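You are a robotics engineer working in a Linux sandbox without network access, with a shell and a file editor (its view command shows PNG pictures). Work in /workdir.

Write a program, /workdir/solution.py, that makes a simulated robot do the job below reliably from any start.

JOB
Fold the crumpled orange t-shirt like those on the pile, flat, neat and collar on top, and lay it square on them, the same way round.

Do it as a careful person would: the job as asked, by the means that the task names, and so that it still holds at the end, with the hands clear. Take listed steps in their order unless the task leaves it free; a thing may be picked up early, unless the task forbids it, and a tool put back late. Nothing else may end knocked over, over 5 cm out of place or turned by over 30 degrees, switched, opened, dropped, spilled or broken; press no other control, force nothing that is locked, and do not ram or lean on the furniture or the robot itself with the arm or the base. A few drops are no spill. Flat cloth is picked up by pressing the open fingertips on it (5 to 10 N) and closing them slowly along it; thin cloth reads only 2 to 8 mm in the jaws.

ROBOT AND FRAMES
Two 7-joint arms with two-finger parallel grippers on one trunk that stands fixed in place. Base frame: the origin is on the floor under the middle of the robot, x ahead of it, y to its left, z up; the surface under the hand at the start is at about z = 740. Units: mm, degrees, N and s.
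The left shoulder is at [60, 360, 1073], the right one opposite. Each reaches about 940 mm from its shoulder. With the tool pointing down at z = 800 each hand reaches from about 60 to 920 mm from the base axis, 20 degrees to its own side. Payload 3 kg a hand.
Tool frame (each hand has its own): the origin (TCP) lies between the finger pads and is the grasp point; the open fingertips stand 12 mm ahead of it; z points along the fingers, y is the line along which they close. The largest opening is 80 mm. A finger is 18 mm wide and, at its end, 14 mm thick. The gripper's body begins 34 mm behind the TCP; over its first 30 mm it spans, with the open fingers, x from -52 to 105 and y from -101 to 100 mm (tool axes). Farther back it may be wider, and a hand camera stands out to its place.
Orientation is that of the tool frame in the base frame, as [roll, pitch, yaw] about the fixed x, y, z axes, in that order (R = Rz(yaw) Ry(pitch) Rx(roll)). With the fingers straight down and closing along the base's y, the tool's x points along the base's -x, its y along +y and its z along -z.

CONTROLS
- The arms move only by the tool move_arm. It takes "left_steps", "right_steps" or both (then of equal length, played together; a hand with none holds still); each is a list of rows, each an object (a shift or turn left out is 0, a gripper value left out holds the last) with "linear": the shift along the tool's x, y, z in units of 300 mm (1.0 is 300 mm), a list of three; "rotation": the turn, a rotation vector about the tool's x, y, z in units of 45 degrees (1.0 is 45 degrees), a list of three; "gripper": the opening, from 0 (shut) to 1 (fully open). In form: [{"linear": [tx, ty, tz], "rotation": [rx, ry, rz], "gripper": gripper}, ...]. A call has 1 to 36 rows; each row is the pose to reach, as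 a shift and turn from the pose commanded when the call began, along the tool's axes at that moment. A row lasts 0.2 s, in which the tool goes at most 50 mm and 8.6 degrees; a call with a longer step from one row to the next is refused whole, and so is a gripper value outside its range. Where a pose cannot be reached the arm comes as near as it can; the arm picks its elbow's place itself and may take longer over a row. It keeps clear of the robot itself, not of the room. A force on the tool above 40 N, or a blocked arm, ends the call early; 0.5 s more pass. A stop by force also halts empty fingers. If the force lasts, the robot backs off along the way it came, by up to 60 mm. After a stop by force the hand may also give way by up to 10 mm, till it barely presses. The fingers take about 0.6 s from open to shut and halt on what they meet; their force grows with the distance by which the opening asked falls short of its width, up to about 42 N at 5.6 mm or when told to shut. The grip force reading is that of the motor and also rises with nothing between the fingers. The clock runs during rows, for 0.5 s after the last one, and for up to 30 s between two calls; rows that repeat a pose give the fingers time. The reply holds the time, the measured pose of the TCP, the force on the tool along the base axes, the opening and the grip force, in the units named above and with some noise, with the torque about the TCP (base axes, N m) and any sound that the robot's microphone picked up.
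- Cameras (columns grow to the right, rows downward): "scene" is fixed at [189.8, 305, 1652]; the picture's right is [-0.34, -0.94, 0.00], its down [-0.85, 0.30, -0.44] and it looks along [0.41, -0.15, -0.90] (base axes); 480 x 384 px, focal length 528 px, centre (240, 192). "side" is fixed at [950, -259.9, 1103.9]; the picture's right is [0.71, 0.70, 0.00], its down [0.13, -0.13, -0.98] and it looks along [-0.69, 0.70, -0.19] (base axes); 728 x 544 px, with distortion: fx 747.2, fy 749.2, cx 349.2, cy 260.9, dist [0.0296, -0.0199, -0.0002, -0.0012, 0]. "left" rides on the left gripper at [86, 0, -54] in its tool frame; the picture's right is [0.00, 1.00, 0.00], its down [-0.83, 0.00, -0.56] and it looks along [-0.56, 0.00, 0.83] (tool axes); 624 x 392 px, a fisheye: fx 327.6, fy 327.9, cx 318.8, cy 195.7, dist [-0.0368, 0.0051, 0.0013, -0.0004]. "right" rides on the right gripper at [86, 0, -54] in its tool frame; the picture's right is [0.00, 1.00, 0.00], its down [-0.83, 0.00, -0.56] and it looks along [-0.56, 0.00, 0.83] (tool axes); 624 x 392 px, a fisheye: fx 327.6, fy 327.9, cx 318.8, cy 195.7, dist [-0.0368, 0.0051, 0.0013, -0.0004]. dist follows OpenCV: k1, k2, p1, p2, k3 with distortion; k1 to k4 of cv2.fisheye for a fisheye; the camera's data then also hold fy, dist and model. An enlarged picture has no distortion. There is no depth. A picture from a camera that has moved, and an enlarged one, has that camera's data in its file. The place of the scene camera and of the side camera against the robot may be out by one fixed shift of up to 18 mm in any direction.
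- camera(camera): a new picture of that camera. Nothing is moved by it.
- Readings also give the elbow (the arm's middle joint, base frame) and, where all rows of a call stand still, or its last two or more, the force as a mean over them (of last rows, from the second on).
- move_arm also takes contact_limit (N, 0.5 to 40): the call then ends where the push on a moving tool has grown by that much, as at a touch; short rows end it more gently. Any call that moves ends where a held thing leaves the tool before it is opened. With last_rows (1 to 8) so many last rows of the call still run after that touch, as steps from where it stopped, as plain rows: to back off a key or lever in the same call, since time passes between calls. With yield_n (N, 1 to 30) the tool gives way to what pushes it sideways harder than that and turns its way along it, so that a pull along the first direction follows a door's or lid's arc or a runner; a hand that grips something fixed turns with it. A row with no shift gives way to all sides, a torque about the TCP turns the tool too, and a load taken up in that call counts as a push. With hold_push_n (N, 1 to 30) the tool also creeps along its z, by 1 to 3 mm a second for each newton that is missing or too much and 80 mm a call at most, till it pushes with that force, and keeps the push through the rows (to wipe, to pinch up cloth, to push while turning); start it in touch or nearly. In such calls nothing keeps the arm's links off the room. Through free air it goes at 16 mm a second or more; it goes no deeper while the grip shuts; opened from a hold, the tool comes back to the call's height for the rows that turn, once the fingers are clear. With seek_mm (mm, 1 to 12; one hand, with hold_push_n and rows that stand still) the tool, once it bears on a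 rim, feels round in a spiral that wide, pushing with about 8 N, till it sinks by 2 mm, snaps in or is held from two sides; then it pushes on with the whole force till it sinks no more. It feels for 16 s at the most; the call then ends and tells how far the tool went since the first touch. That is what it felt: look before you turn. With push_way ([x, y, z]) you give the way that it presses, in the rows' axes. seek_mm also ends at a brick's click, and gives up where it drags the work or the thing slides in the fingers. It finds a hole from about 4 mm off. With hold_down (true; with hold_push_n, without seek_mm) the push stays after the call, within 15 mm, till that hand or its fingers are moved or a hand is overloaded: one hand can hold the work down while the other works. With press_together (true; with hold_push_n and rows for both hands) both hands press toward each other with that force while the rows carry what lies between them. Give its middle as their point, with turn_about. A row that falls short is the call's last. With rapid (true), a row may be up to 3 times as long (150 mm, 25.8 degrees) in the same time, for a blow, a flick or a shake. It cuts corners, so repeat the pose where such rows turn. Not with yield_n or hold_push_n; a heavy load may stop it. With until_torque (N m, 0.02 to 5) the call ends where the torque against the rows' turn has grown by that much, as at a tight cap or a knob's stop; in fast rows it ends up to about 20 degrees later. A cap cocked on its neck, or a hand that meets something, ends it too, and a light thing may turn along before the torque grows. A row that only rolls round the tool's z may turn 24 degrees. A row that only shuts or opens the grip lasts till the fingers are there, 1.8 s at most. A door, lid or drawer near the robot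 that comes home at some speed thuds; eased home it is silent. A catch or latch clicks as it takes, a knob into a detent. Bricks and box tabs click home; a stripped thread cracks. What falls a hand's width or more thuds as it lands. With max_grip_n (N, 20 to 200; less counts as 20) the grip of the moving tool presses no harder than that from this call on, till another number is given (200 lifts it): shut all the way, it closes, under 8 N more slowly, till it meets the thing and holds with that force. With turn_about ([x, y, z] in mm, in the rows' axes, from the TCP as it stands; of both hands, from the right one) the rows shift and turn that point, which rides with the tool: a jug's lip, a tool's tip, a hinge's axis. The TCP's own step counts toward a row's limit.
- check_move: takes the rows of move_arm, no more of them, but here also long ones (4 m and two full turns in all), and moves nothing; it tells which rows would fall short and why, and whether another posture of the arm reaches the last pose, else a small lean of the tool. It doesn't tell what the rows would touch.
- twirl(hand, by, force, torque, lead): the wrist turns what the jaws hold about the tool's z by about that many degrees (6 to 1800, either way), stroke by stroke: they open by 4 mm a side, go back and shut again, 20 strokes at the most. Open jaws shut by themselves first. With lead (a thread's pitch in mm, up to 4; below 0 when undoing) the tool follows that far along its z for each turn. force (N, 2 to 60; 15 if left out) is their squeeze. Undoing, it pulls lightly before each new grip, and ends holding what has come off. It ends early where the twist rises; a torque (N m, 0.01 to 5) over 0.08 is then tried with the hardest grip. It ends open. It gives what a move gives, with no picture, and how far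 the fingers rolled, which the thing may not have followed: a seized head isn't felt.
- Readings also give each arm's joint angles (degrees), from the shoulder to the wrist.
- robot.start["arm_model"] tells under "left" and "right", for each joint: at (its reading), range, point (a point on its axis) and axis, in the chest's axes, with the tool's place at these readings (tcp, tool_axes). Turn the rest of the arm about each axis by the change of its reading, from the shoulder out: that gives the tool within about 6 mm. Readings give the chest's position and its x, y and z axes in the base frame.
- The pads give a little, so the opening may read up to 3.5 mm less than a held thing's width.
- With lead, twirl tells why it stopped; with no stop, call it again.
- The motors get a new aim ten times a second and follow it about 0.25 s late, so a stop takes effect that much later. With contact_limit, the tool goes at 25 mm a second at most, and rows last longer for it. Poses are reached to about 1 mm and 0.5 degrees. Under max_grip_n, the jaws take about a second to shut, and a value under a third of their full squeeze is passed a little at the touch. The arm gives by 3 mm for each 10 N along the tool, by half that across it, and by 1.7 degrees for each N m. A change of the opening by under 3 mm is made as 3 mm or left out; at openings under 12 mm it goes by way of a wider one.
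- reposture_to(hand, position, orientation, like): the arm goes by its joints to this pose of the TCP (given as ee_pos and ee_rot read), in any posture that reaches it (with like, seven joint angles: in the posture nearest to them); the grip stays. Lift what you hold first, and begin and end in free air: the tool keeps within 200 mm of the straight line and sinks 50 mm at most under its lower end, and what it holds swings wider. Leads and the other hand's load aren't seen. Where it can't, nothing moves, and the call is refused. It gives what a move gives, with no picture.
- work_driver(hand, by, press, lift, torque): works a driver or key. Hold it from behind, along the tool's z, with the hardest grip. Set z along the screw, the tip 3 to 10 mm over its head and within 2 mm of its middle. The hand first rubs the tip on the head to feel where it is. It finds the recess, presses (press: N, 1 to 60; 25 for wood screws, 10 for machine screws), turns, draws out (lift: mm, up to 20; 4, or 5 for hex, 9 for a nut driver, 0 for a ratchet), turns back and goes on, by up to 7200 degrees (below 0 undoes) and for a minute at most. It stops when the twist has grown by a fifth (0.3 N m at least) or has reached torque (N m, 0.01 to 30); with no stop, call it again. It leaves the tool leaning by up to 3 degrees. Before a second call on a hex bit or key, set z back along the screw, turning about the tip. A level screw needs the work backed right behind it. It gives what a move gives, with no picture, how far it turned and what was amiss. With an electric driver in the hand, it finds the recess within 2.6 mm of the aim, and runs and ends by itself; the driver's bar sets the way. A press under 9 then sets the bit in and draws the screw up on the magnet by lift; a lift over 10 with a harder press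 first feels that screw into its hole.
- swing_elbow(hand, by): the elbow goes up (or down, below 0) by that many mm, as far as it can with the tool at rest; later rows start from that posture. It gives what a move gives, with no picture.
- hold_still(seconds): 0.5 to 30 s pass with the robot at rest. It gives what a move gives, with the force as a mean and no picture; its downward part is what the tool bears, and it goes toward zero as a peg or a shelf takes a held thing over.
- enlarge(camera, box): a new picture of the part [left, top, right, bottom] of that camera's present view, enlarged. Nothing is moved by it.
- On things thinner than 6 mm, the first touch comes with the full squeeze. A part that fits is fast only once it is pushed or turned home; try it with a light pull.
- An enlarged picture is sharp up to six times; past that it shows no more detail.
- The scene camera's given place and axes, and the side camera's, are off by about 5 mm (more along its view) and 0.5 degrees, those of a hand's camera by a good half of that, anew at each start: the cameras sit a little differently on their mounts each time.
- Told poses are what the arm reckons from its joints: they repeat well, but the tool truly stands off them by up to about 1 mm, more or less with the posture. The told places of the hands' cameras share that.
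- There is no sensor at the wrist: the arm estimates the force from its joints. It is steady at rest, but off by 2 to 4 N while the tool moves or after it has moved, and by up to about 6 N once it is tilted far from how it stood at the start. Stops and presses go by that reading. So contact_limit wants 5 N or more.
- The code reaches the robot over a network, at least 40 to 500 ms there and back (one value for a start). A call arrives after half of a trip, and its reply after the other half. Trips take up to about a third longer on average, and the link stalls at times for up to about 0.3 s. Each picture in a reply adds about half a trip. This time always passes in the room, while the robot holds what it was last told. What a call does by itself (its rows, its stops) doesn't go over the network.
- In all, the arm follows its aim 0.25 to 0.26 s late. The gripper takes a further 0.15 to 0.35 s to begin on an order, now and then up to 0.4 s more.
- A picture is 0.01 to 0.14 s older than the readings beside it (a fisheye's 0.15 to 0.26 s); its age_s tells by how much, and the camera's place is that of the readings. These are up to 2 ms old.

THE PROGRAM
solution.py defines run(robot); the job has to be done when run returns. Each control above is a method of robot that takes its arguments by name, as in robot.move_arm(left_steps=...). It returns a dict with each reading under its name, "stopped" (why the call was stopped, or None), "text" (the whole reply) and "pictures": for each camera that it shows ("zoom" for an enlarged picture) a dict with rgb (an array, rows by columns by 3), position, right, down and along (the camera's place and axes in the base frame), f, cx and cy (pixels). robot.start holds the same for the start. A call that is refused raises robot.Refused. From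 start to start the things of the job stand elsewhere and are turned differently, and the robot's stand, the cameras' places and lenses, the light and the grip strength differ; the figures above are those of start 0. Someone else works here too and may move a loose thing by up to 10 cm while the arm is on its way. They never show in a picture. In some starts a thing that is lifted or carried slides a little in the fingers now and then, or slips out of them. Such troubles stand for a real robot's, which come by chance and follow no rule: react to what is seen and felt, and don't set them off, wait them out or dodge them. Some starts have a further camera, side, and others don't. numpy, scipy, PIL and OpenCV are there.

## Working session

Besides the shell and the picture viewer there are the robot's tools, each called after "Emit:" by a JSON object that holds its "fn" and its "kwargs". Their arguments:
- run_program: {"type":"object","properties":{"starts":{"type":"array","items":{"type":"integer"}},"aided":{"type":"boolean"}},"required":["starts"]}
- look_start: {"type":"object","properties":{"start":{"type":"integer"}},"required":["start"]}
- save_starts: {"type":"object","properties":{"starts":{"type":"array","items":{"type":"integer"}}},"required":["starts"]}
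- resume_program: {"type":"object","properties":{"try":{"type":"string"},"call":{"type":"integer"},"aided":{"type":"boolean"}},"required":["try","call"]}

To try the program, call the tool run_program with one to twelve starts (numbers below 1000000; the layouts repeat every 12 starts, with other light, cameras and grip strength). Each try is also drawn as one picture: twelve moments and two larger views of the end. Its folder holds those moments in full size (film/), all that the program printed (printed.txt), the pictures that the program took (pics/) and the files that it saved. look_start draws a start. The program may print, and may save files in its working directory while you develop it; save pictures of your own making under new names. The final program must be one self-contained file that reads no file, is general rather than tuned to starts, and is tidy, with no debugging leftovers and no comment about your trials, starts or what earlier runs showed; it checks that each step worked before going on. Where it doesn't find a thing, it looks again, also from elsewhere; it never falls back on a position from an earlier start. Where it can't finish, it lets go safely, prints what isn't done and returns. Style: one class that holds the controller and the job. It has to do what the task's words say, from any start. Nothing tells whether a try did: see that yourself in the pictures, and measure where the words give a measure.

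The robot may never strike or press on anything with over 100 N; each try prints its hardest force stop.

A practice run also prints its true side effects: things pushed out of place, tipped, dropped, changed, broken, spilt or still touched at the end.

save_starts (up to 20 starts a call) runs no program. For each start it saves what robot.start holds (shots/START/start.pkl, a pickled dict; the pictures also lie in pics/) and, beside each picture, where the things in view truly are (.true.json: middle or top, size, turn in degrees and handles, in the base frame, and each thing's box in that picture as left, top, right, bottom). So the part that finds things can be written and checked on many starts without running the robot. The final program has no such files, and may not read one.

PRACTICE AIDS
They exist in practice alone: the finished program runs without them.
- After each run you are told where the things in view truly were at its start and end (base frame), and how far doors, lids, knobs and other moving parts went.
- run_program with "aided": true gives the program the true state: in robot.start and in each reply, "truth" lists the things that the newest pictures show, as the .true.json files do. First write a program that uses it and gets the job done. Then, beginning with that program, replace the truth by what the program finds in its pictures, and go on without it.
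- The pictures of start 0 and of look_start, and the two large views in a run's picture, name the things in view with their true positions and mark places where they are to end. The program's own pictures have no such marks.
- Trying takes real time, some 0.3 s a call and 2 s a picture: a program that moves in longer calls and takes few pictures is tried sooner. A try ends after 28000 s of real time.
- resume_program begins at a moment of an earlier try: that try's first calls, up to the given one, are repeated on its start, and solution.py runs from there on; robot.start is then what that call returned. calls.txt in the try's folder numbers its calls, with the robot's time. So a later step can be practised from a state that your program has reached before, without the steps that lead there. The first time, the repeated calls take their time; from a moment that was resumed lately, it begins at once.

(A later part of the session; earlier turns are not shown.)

Emit:
{"fn": "run_program", "kwargs": {"starts": [0,1,2,3,4,5,6,7,8,9,10,11], "aided": true}}

```text
start 0: the program ran to its end; ended at 371 s after 189 calls; force stops 0; side effects: none; picture: runs/035_start0/film.png
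truly, at the start (base frame, mm): orange t-shirt middle [465.0, 389.0, 768.0], its own corners (two of the hem, then the upper outer ends) [[378.0, 175.0, 745.0], [296.0, 610.0, 742.0], [575.0, 418.0, 745.0], [549.0, 347.0, 741.0]], the middle of its top edge [528.0, 412.0, 779.0], 27% lying open; folded orange t-shirt middle [480.0, -94.0, 769.0], turned -89.0 degrees; folded orange t-shirt middle [486.0, -102.0, 749.0], turned -91.0 degrees
truly, at the end (base frame, mm): orange t-shirt middle [456.0, -97.0, 793.0], its own corners (two of the hem, then the upper outer ends) [[562.0, -7.0, 791.0], [560.0, -133.0, 796.0], [449.0, -82.0, 809.0], [468.0, -75.0, 784.0]], the middle of its top edge [633.0, -108.0, 781.0], 29% lying open; folded orange t-shirt middle [481.0, -94.0, 769.0], turned -89.0 degrees; folded orange t-shirt middle [487.0, -102.0, 749.0], turned -91.0 degrees
Trying again: a shoulder stayed on the table

start 1: the program ran to its end; ended at 327 s after 181 calls; force stops 1, the hardest at 40 N; side effects: none; picture: runs/035_start1/film.png
truly, at the start (base frame, mm): orange t-shirt middle [540.0, -131.0, 768.0], its own corners (two of the hem, then the upper outer ends) [[470.0, -351.0, 745.0], [355.0, 77.0, 742.0], [649.0, -94.0, 745.0], [627.0, -167.0, 741.0]], the middle of its top edge [602.0, -103.0, 779.0], 27% lying open; folded orange t-shirt middle [530.0, -544.0, 769.0], turned -89.0 degrees; folded orange t-shirt middle [536.0, -552.0, 749.0], turned -91.0 degrees
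truly, at the end (base frame, mm): orange t-shirt middle [466.0, -535.0, 793.0], its own corners (two of the hem, then the upper outer ends) [[614.0, -495.0, 787.0], [607.0, -585.0, 793.0], [475.0, -524.0, 802.0], [510.0, -538.0, 784.0]], the middle of its top edge [605.0, -538.0, 781.0], 24% lying open; folded orange t-shirt middle [540.0, -536.0, 769.0], turned -89.0 degrees
Not done: the shirt does not lie with its chest on top

start 2: the program ran to its end; ended at 411 s after 196 calls; force stops 1, the hardest at 40 N; side effects: none; picture: runs/035_start2/film.png
truly, at the start (base frame, mm): orange t-shirt middle [577.0, 43.0, 768.0], its own corners (two of the hem, then the upper outer ends) [[457.0, -154.0, 745.0], [447.0, 289.0, 742.0], [691.0, 54.0, 745.0], [653.0, -12.0, 741.0]], the middle of its top edge [643.0, 56.0, 779.0], 27% lying open; folded orange t-shirt middle [530.0, -444.0, 769.0], turned -89.0 degrees; folded orange t-shirt middle [536.0, -452.0, 749.0], turned -91.0 degrees
truly, at the end (base frame, mm): orange t-shirt middle [499.0, -428.0, 793.0], its own corners (two of the hem, then the upper outer ends) [[620.0, -367.0, 790.0], [606.0, -470.0, 789.0], [530.0, -412.0, 803.0], [496.0, -429.0, 784.0]], the middle of its top edge [687.0, -426.0, 781.0], 28% lying open; folded orange t-shirt middle [534.0, -430.0, 769.0], turned -89.0 degrees

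start 3: the program ran to its end; ended at 438 s after 231 calls; force stops 0; side effects: none; picture: runs/035_start3/film.png
truly, at the start (base frame, mm): orange t-shirt middle [669.0, 113.0, 768.0], its own corners (two of the hem, then the upper outer ends) [[592.0, -105.0, 745.0], [490.0, 326.0, 742.0], [778.0, 147.0, 745.0], [755.0, 75.0, 741.0]], the middle of its top edge [730.0, 139.0, 779.0], 27% lying open; folded orange t-shirt middle [630.0, -344.0, 769.0], turned -89.0 degrees; folded orange t-shirt middle [636.0, -352.0, 749.0], turned -91.0 degrees
truly, at the end (base frame, mm): orange t-shirt middle [606.0, -342.0, 793.0], its own corners (two of the hem, then the upper outer ends) [[711.0, -300.0, 789.0], [705.0, -404.0, 789.0], [658.0, -312.0, 807.0], [617.0, -335.0, 784.0]], the middle of its top edge [786.0, -371.0, 781.0], 28% lying open; folded orange t-shirt middle [634.0, -341.0, 769.0], turned -90.0 degrees

start 4: the program ran to its end; ended at 372 s after 210 calls; force stops 0; side effects: none; picture: runs/035_start4/film.png
truly, at the start (base frame, mm): orange t-shirt middle [631.0, 66.0, 768.0], its own corners (two of the hem, then the upper outer ends) [[534.0, -143.0, 745.0], [473.0, 295.0, 742.0], [742.0, 90.0, 745.0], [713.0, 20.0, 741.0]], the middle of its top edge [694.0, 87.0, 779.0], 27% lying open; folded orange t-shirt middle [630.0, -394.0, 769.0], turned -89.0 degrees; folded orange t-shirt middle [636.0, -402.0, 749.0], turned -91.0 degrees
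truly, at the end (base frame, mm): orange t-shirt middle [605.0, -401.0, 793.0], its own corners (two of the hem, then the upper outer ends) [[741.0, -312.0, 785.0], [716.0, -450.0, 787.0], [605.0, -374.0, 799.0], [602.0, -406.0, 786.0]], the middle of its top edge [785.0, -395.0, 781.0], 28% lying open; folded orange t-shirt middle [638.0, -393.0, 769.0], turned -88.0 degrees; folded orange t-shirt middle [643.0, -398.0, 749.0], turned -90.0 degrees

start 5: the program ran to its end; ended at 351 s after 198 calls; force stops 1, the hardest at 40 N; side effects: none; picture: runs/035_start5/film.png
truly, at the start (base frame, mm): orange t-shirt middle [676.0, -54.0, 768.0], its own corners (two of the hem, then the upper outer ends) [[558.0, -252.0, 745.0], [540.0, 191.0, 742.0], [790.0, -42.0, 745.0], [753.0, -109.0, 741.0]], the middle of its top edge [741.0, -41.0, 780.0], 27% lying open; folded orange t-shirt middle [630.0, -494.0, 769.0], turned -89.0 degrees; folded orange t-shirt middle [636.0, -502.0, 749.0], turned -91.0 degrees
truly, at the end (base frame, mm): orange t-shirt middle [608.0, -486.0, 793.0], its own corners (two of the hem, then the upper outer ends) [[733.0, -432.0, 788.0], [703.0, -526.0, 788.0], [601.0, -482.0, 795.0], [614.0, -453.0, 794.0]], the middle of its top edge [786.0, -496.0, 782.0], 28% lying open; folded orange t-shirt middle [637.0, -481.0, 769.0], turned -90.0 degrees; folded orange t-shirt middle [643.0, -486.0, 749.0], turned -92.0 degrees

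start 6: the program ran to its end; ended at 445 s after 247 calls; force stops 0; side effects: none; picture: runs/035_start6/film.png
truly, at the start (base frame, mm): orange t-shirt middle [645.0, -80.0, 768.0], its own corners (two of the hem, then the upper outer ends) [[530.0, -280.0, 745.0], [509.0, 162.0, 742.0], [759.0, -66.0, 745.0], [723.0, -133.0, 741.0]], the middle of its top edge [711.0, -66.0, 779.0], 26% lying open; folded orange t-shirt middle [630.0, -494.0, 769.0], turned -89.0 degrees; folded orange t-shirt middle [636.0, -502.0, 749.0], turned -91.0 degrees
truly, at the end (base frame, mm): orange t-shirt middle [612.0, -484.0, 792.0], its own corners (two of the hem, then the upper outer ends) [[729.0, -404.0, 788.0], [731.0, -555.0, 787.0], [631.0, -444.0, 804.0], [605.0, -451.0, 790.0]], the middle of its top edge [793.0, -487.0, 781.0], 29% lying open; folded orange t-shirt middle [636.0, -492.0, 769.0], turned -88.0 degrees

start 7: the program ran to its end; ended at 390 s after 190 calls; force stops 0; side effects: none; picture: runs/035_start7/film.png
truly, at the start (base frame, mm): orange t-shirt middle [528.0, 51.0, 768.0], its own corners (two of the hem, then the upper outer ends) [[512.0, -179.0, 745.0], [301.0, 210.0, 742.0], [625.0, 113.0, 745.0], [621.0, 37.0, 741.0]], the middle of its top edge [581.0, 93.0, 779.0], 27% lying open; folded orange t-shirt middle [480.0, -394.0, 769.0], turned -89.0 degrees; folded orange t-shirt middle [486.0, -402.0, 749.0], turned -91.0 degrees
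truly, at the end (base frame, mm): orange t-shirt middle [456.0, -391.0, 791.0], its own corners (two of the hem, then the upper outer ends) [[577.0, -322.0, 786.0], [548.0, -435.0, 786.0], [478.0, -369.0, 789.0], [496.0, -412.0, 784.0]], the middle of its top edge [648.0, -396.0, 781.0], 30% lying open; folded orange t-shirt middle [484.0, -390.0, 769.0], turned -89.0 degrees

start 8: the program ran to its end; ended at 549 s after 257 calls; force stops 0; side effects: none; picture: runs/035_start8/film.png
truly, at the start (base frame, mm): orange t-shirt middle [671.0, 204.0, 768.0], its own corners (two of the hem, then the upper outer ends) [[588.0, -11.0, 745.0], [500.0, 423.0, 742.0], [782.0, 234.0, 745.0], [756.0, 163.0, 741.0]], the middle of its top edge [734.0, 228.0, 779.0], 26% lying open; folded orange t-shirt middle [630.0, -244.0, 769.0], turned -89.0 degrees; folded orange t-shirt middle [636.0, -252.0, 749.0], turned -91.0 degrees
truly, at the end (base frame, mm): orange t-shirt middle [612.0, -236.0, 794.0], its own corners (two of the hem, then the upper outer ends) [[747.0, -155.0, 792.0], [718.0, -289.0, 783.0], [634.0, -201.0, 795.0], [616.0, -244.0, 784.0]], the middle of its top edge [777.0, -244.0, 787.0], 27% lying open; folded orange t-shirt middle [638.0, -238.0, 769.0], turned -86.0 degrees
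Trying again: a shoulder stayed on the table

start 9: the program ran to its end; ended at 336 s after 185 calls; force stops 0; side effects: none; picture: runs/035_start9/film.png
truly, at the start (base frame, mm): orange t-shirt middle [533.0, 46.0, 768.0], its own corners (two of the hem, then the upper outer ends) [[505.0, -183.0, 745.0], [314.0, 216.0, 742.0], [633.0, 102.0, 745.0], [626.0, 27.0, 741.0]], the middle of its top edge [588.0, 85.0, 779.0], 27% lying open; folded orange t-shirt middle [480.0, -394.0, 769.0], turned -89.0 degrees; folded orange t-shirt middle [486.0, -402.0, 749.0], turned -91.0 degrees
truly, at the end (base frame, mm): orange t-shirt middle [449.0, -403.0, 793.0], its own corners (two of the hem, then the upper outer ends) [[547.0, -329.0, 786.0], [562.0, -441.0, 790.0], [506.0, -377.0, 784.0], [388.0, -336.0, 784.0]], the middle of its top edge [603.0, -394.0, 781.0], 28% lying open; folded orange t-shirt middle [488.0, -395.0, 769.0], turned -87.0 degrees

start 10: the program ran to its end; ended at 437 s after 237 calls; force stops 0; side effects: none; picture: runs/035_start10/film.png
truly, at the start (base frame, mm): orange t-shirt middle [478.0, 388.0, 768.0], its own corners (two of the hem, then the upper outer ends) [[401.0, 171.0, 745.0], [300.0, 601.0, 742.0], [587.0, 422.0, 745.0], [563.0, 350.0, 741.0]], the middle of its top edge [539.0, 414.0, 779.0], 26% lying open; folded orange t-shirt middle [480.0, -94.0, 769.0], turned -89.0 degrees; folded orange t-shirt middle [486.0, -102.0, 749.0], turned -91.0 degrees
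truly, at the end (base frame, mm): orange t-shirt middle [455.0, -89.0, 792.0], its own corners (two of the hem, then the upper outer ends) [[579.0, -9.0, 792.0], [564.0, -155.0, 789.0], [467.0, -55.0, 790.0], [465.0, -109.0, 784.0]], the middle of its top edge [621.0, -84.0, 781.0], 29% lying open; folded orange t-shirt middle [480.0, -94.0, 769.0], turned -89.0 degrees; folded orange t-shirt middle [487.0, -102.0, 749.0], turned -91.0 degrees

start 11: the program ran to its end; ended at 139 s after 77 calls; force stops 0; side effects: shirt on the floor; picture: runs/035_start11/film.png
truly, at the start (base frame, mm): orange t-shirt middle [540.0, -172.0, 768.0], its own corners (two of the hem, then the upper outer ends) [[439.0, -379.0, 745.0], [388.0, 61.0, 742.0], [653.0, -150.0, 745.0], [621.0, -219.0, 741.0]], the middle of its top edge [605.0, -153.0, 779.0], 26% lying open; folded orange t-shirt middle [530.0, -644.0, 769.0], turned -89.0 degrees; folded orange t-shirt middle [536.0, -652.0, 749.0], turned -91.0 degrees
truly, at the end (base frame, mm): folded orange t-shirt middle [530.0, -644.0, 769.0], turned -89.0 degrees
Trying again: the shirt slipped from the left hand
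Trying again: too little of the shirt is in view
Trying again: the shirt is not in view
Trying again: the shirt is not in view
Trying again: the shirt is not in view
Trying again: the shirt is not in view
Trying again: the shirt is not in view
Trying again: the shirt is not in view
Trying again: the shirt is not in view
Trying again: the shirt is not in view
Not done: the shirt could not be folded
```

```bash
cd /workdir; python tmp/endtab.py 035 0 1 2 3 4 5 6 7 8 9 10 11 2>&1 | cut -c1-260; cat tmp/final.py; python tmp/final.py 035 0 1 2 3 4 5 6 7 8 9 10
```

```text
== s 0
  packet [475.1 109.5] 94.1 336.0 282.1 -1.1
  corners [ 315. -112.] [323. 109.]
   grip [8.3, 8.3] ['l[562,390,761]', 'r[350,375,762]']
   held [7.7, 8.2]
   inspect [-104.7  -13. ] 1.1 [175. 209. 147. 149.]  hem [[59, 90], [56, -36]] cor [[72, -127], [91, 144], [-207, 141], [-204, -144]] neck [6, -12] 831.0
   grip [8.2, 3.1] ['l[513,15,799]', 'r[516,-203,802]']
   held [6.6, 3.1]
   inspect [ 10.3 -11. ] -2.1 [189. 175. 149. 153.]  hem [[85, 88], [83, -37]] cor [[142, -133], [165, 118], [-162, 141], [-173, -141]] neck [156, -12] 822.0
# final.py RUN starts [ncols] : maps taken by inspect (pile views) + packet map before, one row per start
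import sys,re,cv2,numpy as np
sys.path.insert(0,'.')
from main import cells
run=sys.argv[1]; starts=sys.argv[2].split(','); N=int(sys.argv[3]) if len(sys.argv)>3 else 4; Z=float(sys.argv[4]) if len(sys.argv)>4 else 1.5
R=125
def tile(d,k,lab,rot=False):
    m=cv2.imread(f'{d}/map{k:02d}.png',-1); ys,xs=np.nonzero(m[...,3]==255); cy,cx=(ys.min()+ys.max())//2,(xs.min()+xs.max())//2
    p=np.pad(m[...,:3],((R,R),(R,R),(0,0)))[cy:cy+2*R,cx:cx+2*R]
    if rot: p=np.ascontiguousarray(np.rot90(p,-1))
    p=cv2.resize(p[:,25:-25],None,fx=Z,fy=Z,interpolation=cv2.INTER_CUBIC); cv2.putText(p,lab,(3,14),0,.5,(255,0,0),1); return p
cols=[]
for s in starts:
    d=f'runs/{run}_start{s}'; L=open(d+'/log.txt').read().split('\n'); k=0; ins=[]; pk=None
    for l in L:
        if l.startswith('map'): k=int(l.split()[1]); z=l.split()[5] if len(l.split())>5 else ''
        if l.startswith('inspect'): ins.append((k,z))
        if l.startswith('STEP lay_on'): pk=k
    T=([tile(d,pk,f's{s} m{pk}',True)] if pk else [])+[tile(d,k,f's{s} m{k} {z}') for k,z in ins]
    T=T[:N-1]+T[-1:] if len(T)>N else T
    T+=[np.zeros((int(2*R*Z),int((2*R-50)*Z),3),np.uint8)]*(N-len(T)); cols.append(np.vstack(T))
cv2.imwrite('tmp/c.png',np.hstack(cols))
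```

View /workdir/tmp/c.png

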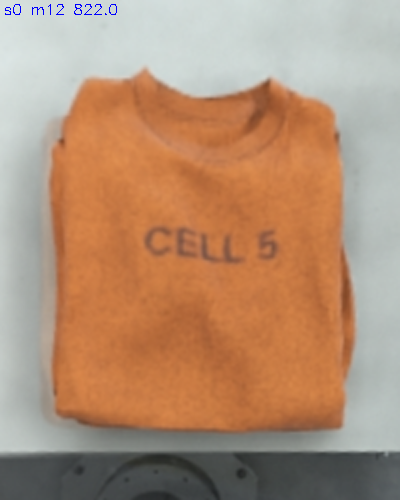

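```bash
cd /workdir && python tmp/endtab.py 035 1,2,3,4,5,6,7,8,9,10 2>&1 | cut -c1-260; python tmp/final.py 035 0,1,2,3,4,5 4 1.2; cp tmp/c.png tmp/c1.png; python tmp/final.py 035 6,7,8,9,10 4 1.2; for s in 0 1 2 3 4 5 6 7 8 9 10 11; do echo s$s $(grep -E "^STEP|SETBACK" runs/035_start$s/log.txt | sed 's/STEP //; s/ True//; s/ False//; s/fold_//' | tr '\n' ';' | cut -c1-250); done
```

```text
== s 1
  packet [510.7  43. ] 89.6 348.0 276.0 1.0
  corners [ 332. -108.] [327. 109.]
   grip [6.6, 7.3] ['l[624,318,760]', 'r[399,322,761]']
   held [4.5, 7.0]
== s 2
  packet [552.9  29.5] 91.7 345.0 286.9 0.9
  corners [ 332. -113.] [324. 115.]
   grip [7.8, 9.2] ['l[663,323,760]', 'r[431,308,761]']
   held [7.4, 8.9]
   inspect [-115.4  -12.2] 4.5 [178.  230.7 142.6 151.9]  hem [[91, 69], [60, -48]] cor [[90, -134], [91, 143], [-230, 131], [-203, -151]] neck [56, -2] 814.0
   grip [4.1, 3.3] ['l[547,-183,803]', 'r[557,-403,800]']
   held [4.1, 3.0]
   inspect [17.7 -7.2] 0.5 [183.9 183.6 144.4 148. ]  hem [[97, 66], [84, -36]] cor [[154, -126], [154, 132], [-173, 140], [-156, -139]] neck [160, 5] 825.0
== s 3
  packet [547.9  35.1] 88.0 338.0 286.9 2.3
  corners [ 322. -113.] [316. 116.]
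   grip [8.4, 7.4] ['l[675,315,761]', 'r[436,315,761]']
   held [6.0, 6.7]
   inspect [-128.    -7.1] 2.0 [176. 226. 148. 146.]  hem [[25, 63], [71, -51]] cor [[87, -122], [99, 128], [-218, 141], [-212, -142]] neck [39, -12] 823.0
   grip [5.5, 4.1] ['l[639,-48,800]', 'r[642,-265,802]']
   held [3.1, 4.1]
   inspect [23.1 -6. ] -3.0 [192. 174. 150. 146.]  hem [[86, 51], [84, -53]] cor [[159, -133], [165, 127], [-169, 145], [-162, -131]] neck [159, -17] 824.0
== s 4
  packet [559.8   5. ] 91.0 353.0 288.1 2.3
  corners [ 325. -116.] [332. 113.]
   grip [9.0, 8.4] ['l[677,284,763]', 'r[446,286,761]']
   held [7.6, 7.8]
   inspect [-94.  -13.3] 2.4 [177.6 212.  143.4 155.4]  hem [[98, 85], [73, -52]] cor [[101, -124], [110, 132], [-216, 133], [-217, -141]] neck [76, 8] 825.0
   grip [2.7, 4.0] ['l[673,-61,802]', 'r[683,-282,799]']
   held [2.7, 3.6]
   inspect [ 18.  -11.6] 2.3 [191.3 175.7 139.7 152.7]  hem [[111, 84], [81, -53]] cor [[144, -124], [149, 124], [-172, 130], [-162, -138]] neck [151, 0] 826.0
== s 5
  packet [596.   23.8] 91.6 347.0 277.3 0.9
  corners [ 330. -109.] [322. 114.]
   grip [5.7, 7.8] ['l[704,316,761]', 'r[481,301,762]']
   held [4.5, 7.5]
   inspect [-86.5 -16.3] -3.8 [177.1 204.6 140.  153.9]  hem [[97, 56], [70, -43]] cor [[81, -131], [97, 144], [-202, 136], [-204, -144]] neck [70, -9] 822.0
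   grip [7.2, 4.5] ['l[689,-41,803]', 'r[684,-261,800]']
   held [3.9, 4.5]
   inspect [ 24.7 -15.3] -4.8 [184.9 172.7 141.5 158.5]  hem [[105, 53], [76, -40]] cor [[154, -134], [156, 134], [-163, 139], [-155, -131]] neck [156, -9] 826.0
== s 6
  packet [571.2  25. ] 92.9 340.0 285.0 0.0
  corners [ 318. -113.] [326. 110.]
   grip [7.3, 8.1] ['l[676,304,762]', 'r[452,295,761]']
   held [6.5, 7.8]
   inspect [-81.3 -16.5] 3.5 [176.9 208.  149.2 145.6]  hem [[77, 84], [91, -62]] cor [[101, -127], [106, 136], [-205, 135], [-203, -146]] neck [69, -7] 824.0
   grip [4.2, 3.4] ['l[686,-34,802]', 'r[696,-251,801]']
   held [4.2, 3.4]
   inspect [ 22.4 -12.2] 4.5 [189.  172.6 147.6 144.6]  hem [[97, 81], [97, -69]] cor [[148, -121], [153, 133], [-165, 140], [-162, -146]] neck [157, -3] 823.0
== s 7
  packet [523.5  29.8] 91.7 349.0 288.0 -0.7
  corners [ 328. -114.] [328. 114.]
   grip [8.4, 8.6] ['l[640,312,760]', 'r[404,305,762]']
   held [7.7, 7.5]
   inspect [-88.9  -5. ] -4.1 [175. 209. 149. 149.]  hem [[93, 70], [66, -46]] cor [[91, -136], [97, 146], [-204, 144], [-216, -140]] neck [45, -5] 826.0
   grip [4.2, 7.0] ['l[533,-230,801]', 'r[526,-451,800]']
   held [4.2, 6.8]
   inspect [20. -9.] 0.0 [193. 175. 147. 153.]  hem [[102, 70], [76, -43]] cor [[154, -149], [162, 140], [-156, 137], [-177, -141]] neck [174, -2] 828.0
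== s 8
  packet [564.3  49. ] 90.9 325.0 282.3 2.1
  corners [ 308. -110.] [319. 109.]
   grip [8.6, 9.1] ['l[676,310,760]', 'r[453,326,763]']
   held [6.8, 8.6]
   inspect [-112.5  -12.4] -0.2 [178.  220.3 145.2 138.6]  hem [[96, 81], [67, -51]] cor [[103, -118], [109, 133], [-208, 135], [-205, -134]] neck [14, -16] 827.0
   grip [6.2, 6.5] ['l[643,-62,798]', 'r[656,-280,803]']
   held [3.9, 2.1]
   inspect [ 22.  -12.3] -0.8 [193.  170.2 149.3 138.9]  hem [[128, 76], [90, -55]] cor [[139, -136], [155, 119], [-152, 145], [-150, -123]] neck [151, -14] 825.0
== s 9
  packet [538.4  15.7] 91.6 359.0 290.1 -1.8
  corners [ 334. -114.] [336. 116.]
   grip [8.4, 8.4] ['l[645,310,761]', 'r[410,302,762]']
   held [6.7, 7.2]
   inspect [-84.2  -9. ] 11.4 [175.9 208.2 149.3 151. ]  hem [[64, 73], [72, -52]] cor [[81, -137], [95, 133], [-209, 143], [-203, -152]] neck [84, 19] 827.0
   grip [8.2, 3.6] ['l[517,-238,800]', 'r[545,-455,802]']
   held [2.4, 3.6]
   inspect [19.4 -3.6] 3.8 [179.8 176.7 151.2 155.8]  hem [[75, 71], [85, -40]] cor [[153, -135], [126, 127], [-170, 147], [-165, -149]] neck [126, 3] 827.0
== s 10
  packet [475.6  83.8] 91.8 351.0 286.4 -3.5
  corners [ 317. -112.] [330. 112.]
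   grip [9.6, 7.2] ['l[580,358,763]', 'r[351,365,762]']
   held [9.0, 7.0]
   inspect [-85.7  -8. ] 1.0 [176. 216. 154. 148.]  hem [[101, 81], [84, -54]] cor [[118, 133], [-201, 147], [-216, -142], [103, -130]] neck [88, 11] 831.0
   grip [2.8, 2.2] ['l[533,15,802]', 'r[533,-205,800]']
   held [2.8, 2.2]
   inspect [18.6 -6. ] -1.3 [190. 176. 156. 150.]  hem [[103, 87], [88, -58]] cor [[143, -129], [144, 141], [-167, 141], [-170, -137]] neck [145, 12] 826.0
s0 spread_out 0;near_side 0;far_side 1;in_half 1;lay_on_pile 1;SETBACK a shoulder stayed on the table;lay_on_pile 1;
s1 spread_out 0;near_side 0;far_side 1;in_half 1;lay_on_pile 1;
s2 spread_out 0;near_side 0;far_side 1;in_half 1;lay_on_pile 1;
s3 spread_out 0;near_side 0;far_side 1;near_side 1;near_side 2;far_side 3;in_half 3;lay_on_pile 3;
s4 spread_out 0;near_side 0;near_side 1;near_side 2;far_side 3;in_half 3;lay_on_pile 3;
s5 spread_out 0;near_side 0;far_side 1;in_half 1;lay_on_pile 1;
s6 spread_out 0;near_side 0;far_side 1;near_side 1;near_side 2;far_side 3;in_half 3;lay_on_pile 3;
s7 spread_out 0;near_side 0;far_side 1;in_half 1;lay_on_pile 1;
s8 spread_out 0;near_side 0;far_side 1;near_side 1;near_side 2;far_side 3;in_half 3;lay_on_pile 3;SETBACK a shoulder stayed on the table;lay_on_pile 3;
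s9 spread_out 0;near_side 0;far_side 1;in_half 1;lay_on_pile 1;
s10 spread_out 0;near_side 0;near_side 1;near_side 2;near_side 3;near_side 4;far_side 5;in_half 5;lay_on_pile 5;
s11 spread_out 0;SETBACK the shirt slipped from the left hand;spread_out 0;SETBACK too little of the shirt is in view;SETBACK the shirt is not in view;SETBACK the shirt is not in view;SETBACK the shirt is not in view;SETBACK the shirt is not in view;SETB
```

View /workdir/tmp/c1.png

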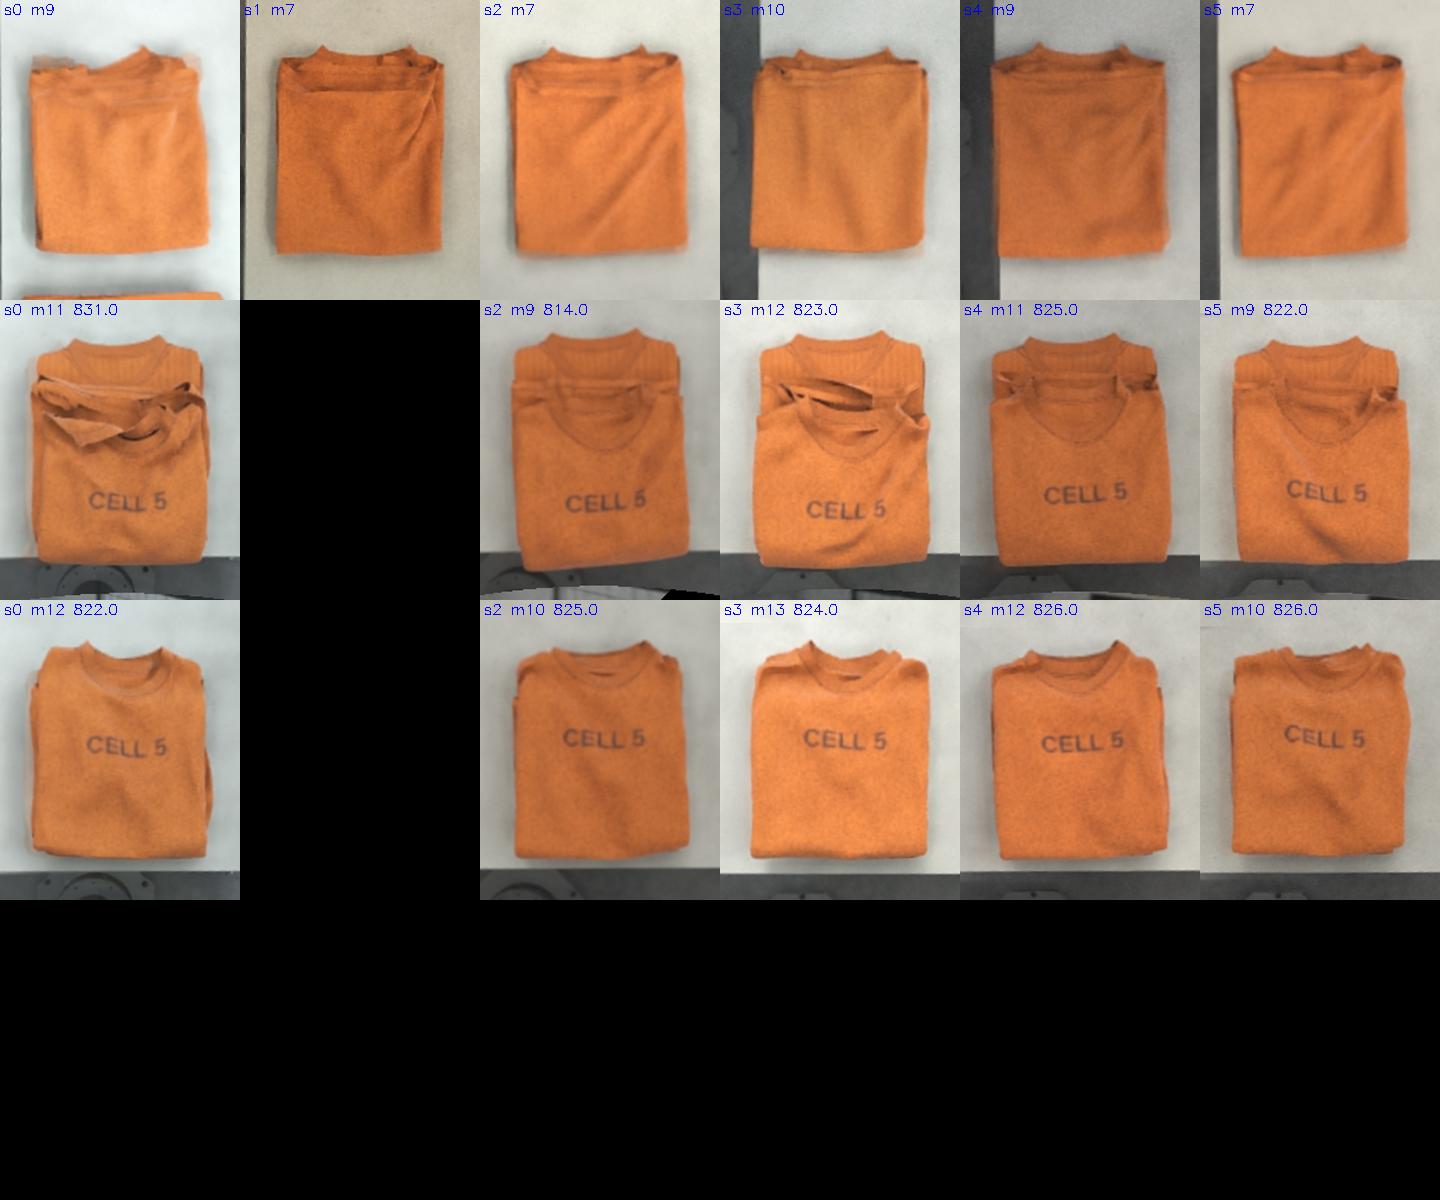

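View /workdir/tmp/c.png

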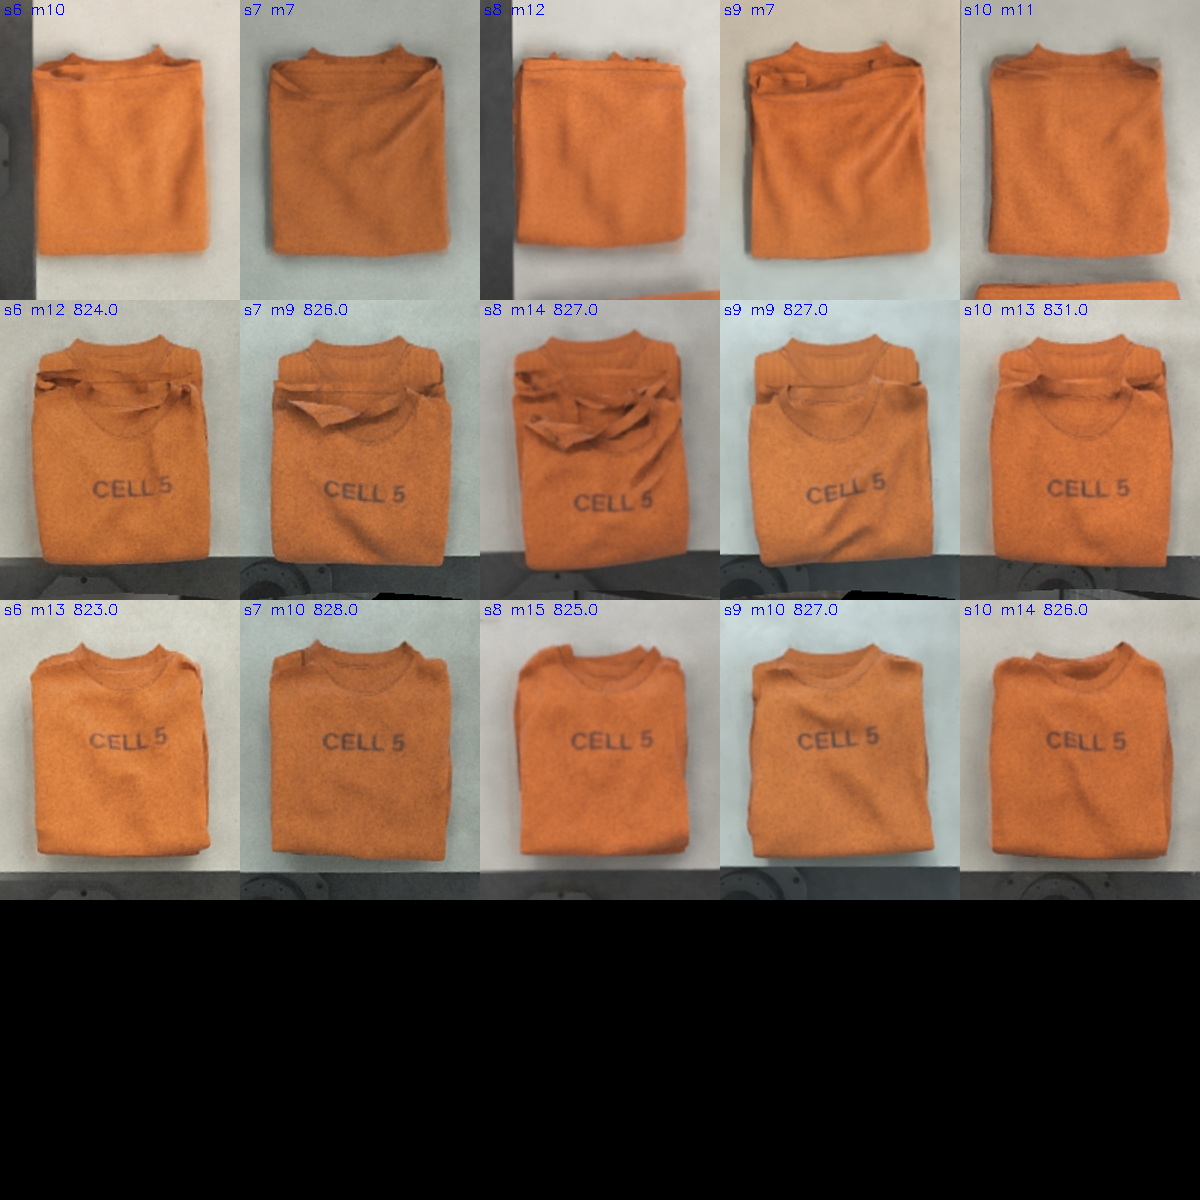

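```bash
cd /workdir && cp main.py tmp/main_v8.py; grep -n -E "^print|^map|hanging|!!" runs/035_start1/log.txt | cut -c1-240 | tail -20; echo; sed -n 1,60p runs/035_start11/log.txt | cut -c1-260; ls runs/035_start11 runs/035_start11/film
```

```text
8:map 1 after call 6 848.0 own [[470, -351, 745], [355, 77, 742], [649, -94, 745], [627, -167, 741]] neck [602.0, -103.0, 779.0] cor [[685, -177, 779], [633, 3, 749], [355, 77, 742], [407, -330, 752]] {}
25:map 2 after call 23 1007.0 own [[320, -112, 1000], [309, 237, 733], [638, 413, 741], [627, 30, 742]] neck [812.0, 167.0, 742.0] cor [[827, 100, 752], [686, 444, 742], [297, 235, 734], [320, -112, 1000]] {True: ([530.0, -544.0], -89.0), F
43:map 3 after call 37 778.0 own [[324, -260, 754], [699, -225, 751], [805, 282, 741], [548, 223, 751]] neck [455.0, 405.0, 742.0] cor [[837, 273, 750], [362, 384, 754], [324, -260, 754], [699, -225, 751]] {True: ([530.0, -544.0], -89.0), F
65:map 4 after call 53 768.0 own [[747, -247, 743], [479, -223, 755], [576, 320, 748], [869, 277, 741]] neck [535.0, 432.0, 742.0] cor [[872, 277, 750], [396, 420, 758], [382, -223, 747], [748, -247, 756]] {True: ([530.0, -544.0], -89.0), F
90:map 5 after call 70 777.0 own [[571, -240, 751], [493, -226, 755], [578, 316, 745], [479, 265, 775]] neck [537.0, 429.0, 742.0] cor [[664, -241, 751], [655, 415, 745], [398, 413, 757], [398, -232, 746]] {True: ([530.0, -544.0], -89.0), F
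116:  #84 t=167.2 (1311) l[635,-259,802] F[1,1,0] o3.8 j[36,45,49,-134] r[426,-263,801] F[2,2,1] o3.1 j[28,155,9,78] !! ['right hand SHORT: row 1']
119:map 6 after call 88 981.0 own [[581, 121, 958], [483, 138, 967], [569, 255, 745], [470, 203, 775]] neck [526.0, 368.0, 742.0] cor [[647, 21, 757], [644, 356, 746], [387, 350, 758], [384, 2, 771]] {True: ([530.0, -544.0], -89.0), False: 
122:  #89 t=174.7 (1420) l[628,142,961] F[0,1,0] o3.8 j[46,112,53,-138] r[419,138,960] F[1,2,0] o3.1 j[30,117,43,77] !! ['right hand SHORT: row 1']
125:  #91 t=177.2 (1451) l[626,188,924] F[1,1,0] o3.8 j[44,111,57,-140] r[414,186,922] F[1,2,1] o3.1 j[12,109,42,74] !! ['right hand SHORT: row 1']
133:map 7 after call 99 783.0 own [[560, 372, 745], [467, 359, 750], [569, 259, 745], [469, 222, 768]] neck [528.0, 371.0, 742.0] cor [[649, 51, 755], [655, 354, 747], [387, 363, 761], [377, 39, 751]] {True: ([530.0, -544.0], -89.0), False:
146:map 8 after call 112 783.0 own [[560, 372, 745], [467, 359, 750], [569, 259, 745], [469, 222, 768]] neck [528.0, 371.0, 742.0] cor [[649, 51, 755], [655, 354, 747], [387, 363, 761], [377, 39, 751]] {True: ([533.0, -300.0], -88.0), False
163:  #122 t=234.4 (1849) l[624,318,760] F[-2,2,5] o6.6 j[10,118,31,-176] r[399,322,761] F[1,2,9] o7.3 j[9,67,51,84] !! ['right hand SHORT: row 1']
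168:hanging {'left': 130.0, 'right': 147.0} {'left': 266.5, 'right': 266.5}
170:hanging {'left': 134.0, 'right': 141.0} {'left': 270.17360260581097, 'right': 262.82639739418903}
178:  #147 t=267.5 (2383) l[554,-180,806] F[0,2,1] o39.5 j[16,78,51,-33] r[550,-410,811] F[0,1,0] o39.9 j[11,138,23,-89] !! ['right hand SHORT: row 1']
182:map 9 after call 152 836.0 own [[608, -252, 787], [603, -342, 793], [470, -285, 802], [505, -297, 784]] neck [599.0, -295.0, 781.0] cor [[622, -155, 807], [334, -166, 785], [313, -430, 776], [620, -417, 785]] {True: ([533.0, -300.0], -8
183:print 588 [192.9  78.1]
187:  #156 t=287.9 (2536) l[478,376,1291] F[0,1,0] o79.4 j[-2,98,109,-2] r[537,-338,763] F[0,3,1] o79.8 j[-27,133,29,-46] !! ['stopped in row 19 (right hand): the force on the tool passed its limit at 40 N (the readings are from after the s
197:  #168 t=306.9 (2589) l[477,377,1292] F[0,1,-2] o79.4 j[-2,98,109,-2] r[511,-382,756] F[-1,2,2] o80.1 j[9,138,28,-37] !! ['right hand SHORT: row 1']
200:  #170 t=309.1 (2592) l[477,377,1292] F[0,1,0] o79.4 j[-2,98,109,-2] r[510,-346,793] F[-1,1,-1] o80.1 j[14,140,32,-40] !! ['right hand SHORT: row 1']

variant {}
  #1 t=2.4 (1) l[450,-71,1293] F[-2,0,0] o80.1 j[12,62,111,49] r[450,-572,1292] F[1,0,-2] o80.1 j[-3,95,108,-26]
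pile [ 523. -642.] 0.0 [358. 280.]
table 320.0 370.0 -928.0
work [ 530.  -294.2]
  #4 t=5.2 (9) l[550,206,1292] F[-2,-3,1] o80.1 j[0,77,112,17] r[509,-294,1292] F[0,-2,2] o80.1 j[15,91,110,7]
pile [ 525. -640.] 0.0 [354. 280.]
map 1 after call 6 848.0 own [[439, -379, 745], [388, 61, 742], [653, -150, 745], [621, -219, 741]] neck [605.0, -153.0, 779.0] cor [[676, -238, 779], [651, -52, 749], [388, 61, 742], [380, -349, 752]] {}
STEP spread_out 0 False
  #7 t=10.0 (16) l[399,42,853] F[0,0,0] o31.8 j[13,144,26,-18] r[427,-353,852] F[-1,0,0] o31.5 j[-1,162,20,-118]
share left 1.9 1958
share right 4.9 1973
  #10 t=11.6 (20) l[400,42,791] F[0,0,0] o31.8 j[8,143,17,-15] r[427,-353,792] F[0,-2,1] o31.5 j[0,161,8,-119]
  #11 t=15.7 (42) l[400,42,756] F[-1,-1,2] o31.8 j[6,141,13,-14] r[428,-353,757] F[0,-2,5] o31.5 j[0,158,2,-118]
  #12 t=16.7 (52) l[399,42,755] F[-1,-1,8] o32.0 j[6,141,12,-14] r[427,-353,757] F[1,0,2] o31.6 j[0,159,2,-118]
  #13 t=17.5 (57) l[399,42,755] F[0,-2,7] o31.8 j[6,141,12,-14] r[427,-353,756] F[1,-2,7] o31.6 j[0,159,2,-118]
  #14 t=19.1 (70) l[399,42,755] F[-1,-2,9] o14.6 j[6,141,12,-14] r[428,-353,756] F[0,0,7] o15.0 j[0,158,2,-118]
  #15 t=24.7 (110) l[399,42,755] F[0,-1,8] o2.2 j[6,141,12,-14] r[428,-354,756] F[0,-1,6] o6.8 j[1,158,2,-119]
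  #16 t=30.3 (200) l[787,327,1444] F[0,-1,2] o0.0 j[-4,49,69,-88] r[788,-104,1444] F[-4,-1,-3] o2.7 j[13,47,57,-68] !! ['stopped in row 25 (left hand): the held thing left the tool; the commanded pose is now the measured one']
SETBACK the shirt slipped from the left hand
  #17 t=33.3 (229) l[560,256,1444] F[0,-2,0] o0.0 j[2,104,60,-76] r[561,-175,1444] F[-1,-1,-1] o2.7 j[10,109,46,-75]
  #18 t=41.9 (329) l[500,257,840] F[0,-1,1] o0.0 j[-110,150,35,32] r[501,-174,840] F[-1,0,0] o2.7 j[-109,149,44,36]
  #19 t=43.0 (349) l[500,257,840] F[0,-1,1] o40.0 j[-110,150,35,32] r[502,-174,840] F[-1,0,0] o39.8 j[-109,149,44,36]
  #20 t=44.9 (376) l[500,256,920] F[-2,-1,0] o40.0 j[-81,151,10,9] r[501,-174,919] F[-3,-2,0] o39.8 j[-94,152,37,31]
work [ 530.  -294.2]
swing
  #21 t=46.7 (386) l[500,257,920] F[-1,-1,1] o40.0 j[-81,151,10,9] r[502,-174,920] F[-1,0,-1] o39.8 j[-96,145,17,81] !! ['right hand SHORT: row 1']
  #22 t=49.4 (388) l[518,248,982] F[0,-1,0] o80.1 j[-68,150,30,-14] r[512,-194,981] F[-1,0,1] o79.7 j[-44,141,-7,56]
  #23 t=53.9 (392) l[610,206,1292] F[-2,-1,0] o80.1 j[-115,55,121,31] r[570,-294,1292] F[0,-1,-1] o79.7 j[-75,76,115,-3]
  #24 t=58.8 (396) l[610,206,1292] F[-4,-1,1] o80.1 j[2,57,118,16] r[570,-294,1292] F[0,-1,-2] o79.7 j[-75,76,115,-3]
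  #25 t=61.6 (399) l[610,206,1292] F[-2,-1,0] o80.1 j[2,57,118,16] r[570,-294,1293] F[2,-1,0] o79.7 j[-1,76,113,7]
pile [ 527. -640.] 0.0 [354. 280.]
map 2 after call 27 878.0 own [[511, -198, 824], [523, -203, 786], [656, -64, 745], [454, -148, 741]] neck [575.0, -181.0, 743.0] cor [[675, -149, 747], [664, -70, 759], [452, -69, 795], [434, -176, 750]] {True: ([530.0, -644.0], -89.0), False: ([536.0, -652.0
STEP spread_out 0 False
  #28 t=67.3 (414) l[651,-82,851] F[-3,-2,0] o31.5 j[22,77,56,-100] r[436,-139,852] F[1,0,2] o32.5 j[12,150,24,19]
share left 10.4 1963
share right 11.3 1968
  #31 t=68.8 (431) l[650,-82,791] F[-2,-1,1] o31.5 j[20,75,51,-100] r[436,-138,792] F[1,0,0] o32.5 j[8,148,15,24]
  #32 t=72.2 (497) l[650,-81,761] F[0,-1,0] o31.5 j[20,74,50,-99] r[436,-139,765] F[-2,-1,4] o32.5 j[5,147,11,26]
  #33 t=73.7 (520) l[653,-82,755] F[-1,-1,7] o31.6 j[19,72,50,-100] r[436,-139,765] F[-1,-1,4] o32.5 j[5,147,11,26]
  #34 t=74.4 (532) l[653,-82,755] F[0,-1,6] o31.6 j[19,72,50,-100] r[436,-139,763] F[-1,0,6] o32.5 j[5,147,10,26]
  #35 t=76.4 (573) l[652,-82,755] F[0,-1,5] o16.0 j[19,73,49,-100] r[436,-139,763] F[-2,-1,6] o16.2 j[5,147,10,26]
  #36 t=82.0 (676) l[653,-82,755] F[-1,-1,5] o6.6 j[19,73,49,-100] r[436,-139,763] F[-2,-1,6] o3.7 j[5,147,10,26]
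  #37 t=88.5 (785) l[852,325,1442] F[1,-2,0] o3.6 j[12,47,50,-85] r[853,-102,1438] F[-3,0,-1] o2.9 j[10,45,34,-69]
  #39 t=93.3 (847) l[342,326,1061] F[-1,0,2] o3.6 j[9,163,68,-90] r[342,-104,1060] F[1,-2,1] o1.9 j[19,149,61,-57]
  #40 t=94.5 (867) l[342,326,1061] F[-1,-1,2] o39.6 j[9,163,68,-91] r[342,-104,1060] F[2,-2,0] o1.9 j[19,149,61,-57]
  #41 t=96.1 (900) l[342,327,1141] F[0,0,0] o39.6 j[8,152,80,-91] r[342,-104,1060] F[1,-1,-1] o1.9 j[19,149,61,-57]
  #42 t=97.1 (910) l[342,327,1141] F[-1,0,0] o39.6 j[8,152,80,-91] r[321,-175,1011] F[1,1,-2] o1.9 j[14,163,56,-63]
  #43 t=100.5 (940) l[571,91,1291] F[-3,-1,1] o79.6 j[40,57,117,36] r[321,-174,1011] F[-1,0,0] o1.9 j[14,163,56,-63]
  #44 t=102.3 (954) l[570,90,1292] F[-3,-2,0] o79.6 j[9,56,117,29] r[321,-174,1011] F[1,0,-1] o1.9 j[14,163,56,-63]
map 3 after call 45 1022.0 own [[358, -184, 952], [257, -138, 539], [270, -173, 264], [315, -72, 545]] neck [253.0, -131.0, 387.0] cor [[363, -58, 538], [333, -39, 550], [244, -219, 540], [341, -240, 320]] {True: ([530.0, -644.0], -89.0), False: ([536.0, -652.
chest [ 720. -742.] -21.0 43.06845 0.525874
SETBACK too little of the shirt is in view
  #46 t=104.6 (974) l[685,173,1292] F[-1,0,0] o79.6 j[6,48,106,17] r[436,-91,1010] F[-1,-1,0] o2.0 j[18,139,51,-57]
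  #47 t=106.8 (995) l[685,174,1292] F[-2,0,1] o79.6 j[6,48,105,17] r[374,-92,838] F[1,-1,0] o1.9 j[20,154,20,-45]
  #48 t=108.2 (1028) l[685,174,1292] F[-2,-1,1] o79.6 j[6,48,105,17] r[375,-92,838] F[-1,-2,0] o40.0 j[20,153,20,-45]
  #49 t=109.9 (1046) l[685,174,1292] F[-2,-1,1] o79.6 j[6,48,105,17] r[376,-91,918] F[2,-2,-1] o40.0 j[21,153,35,-53]
work [ 530.  -294.2]
  #50 t=113.4 (1082) l[507,248,1292] F[-2,-2,0] o79.6 j[4,90,110,13] r[470,-250,1291] F[-1,-1,-1] o79.9 j[12,97,110,12]
pile [ 524. -639.] 0.0 [356. 282.]
runs/035_start11:
calls.txt
end_side.png
film
film.png
full.txt
log.txt
map01.png
map02.png
map03.png
pics
printed.txt
snap02_1.png
solution.py

runs/035_start11/film:
00_0s.png
01_10s.png
02_25s.png
03_30s.png
04_49s.png
05_67s.png
06_82s.png
07_94s.png
08_107s.png
09_113s.png
10_128s.png
11_139s.png
```

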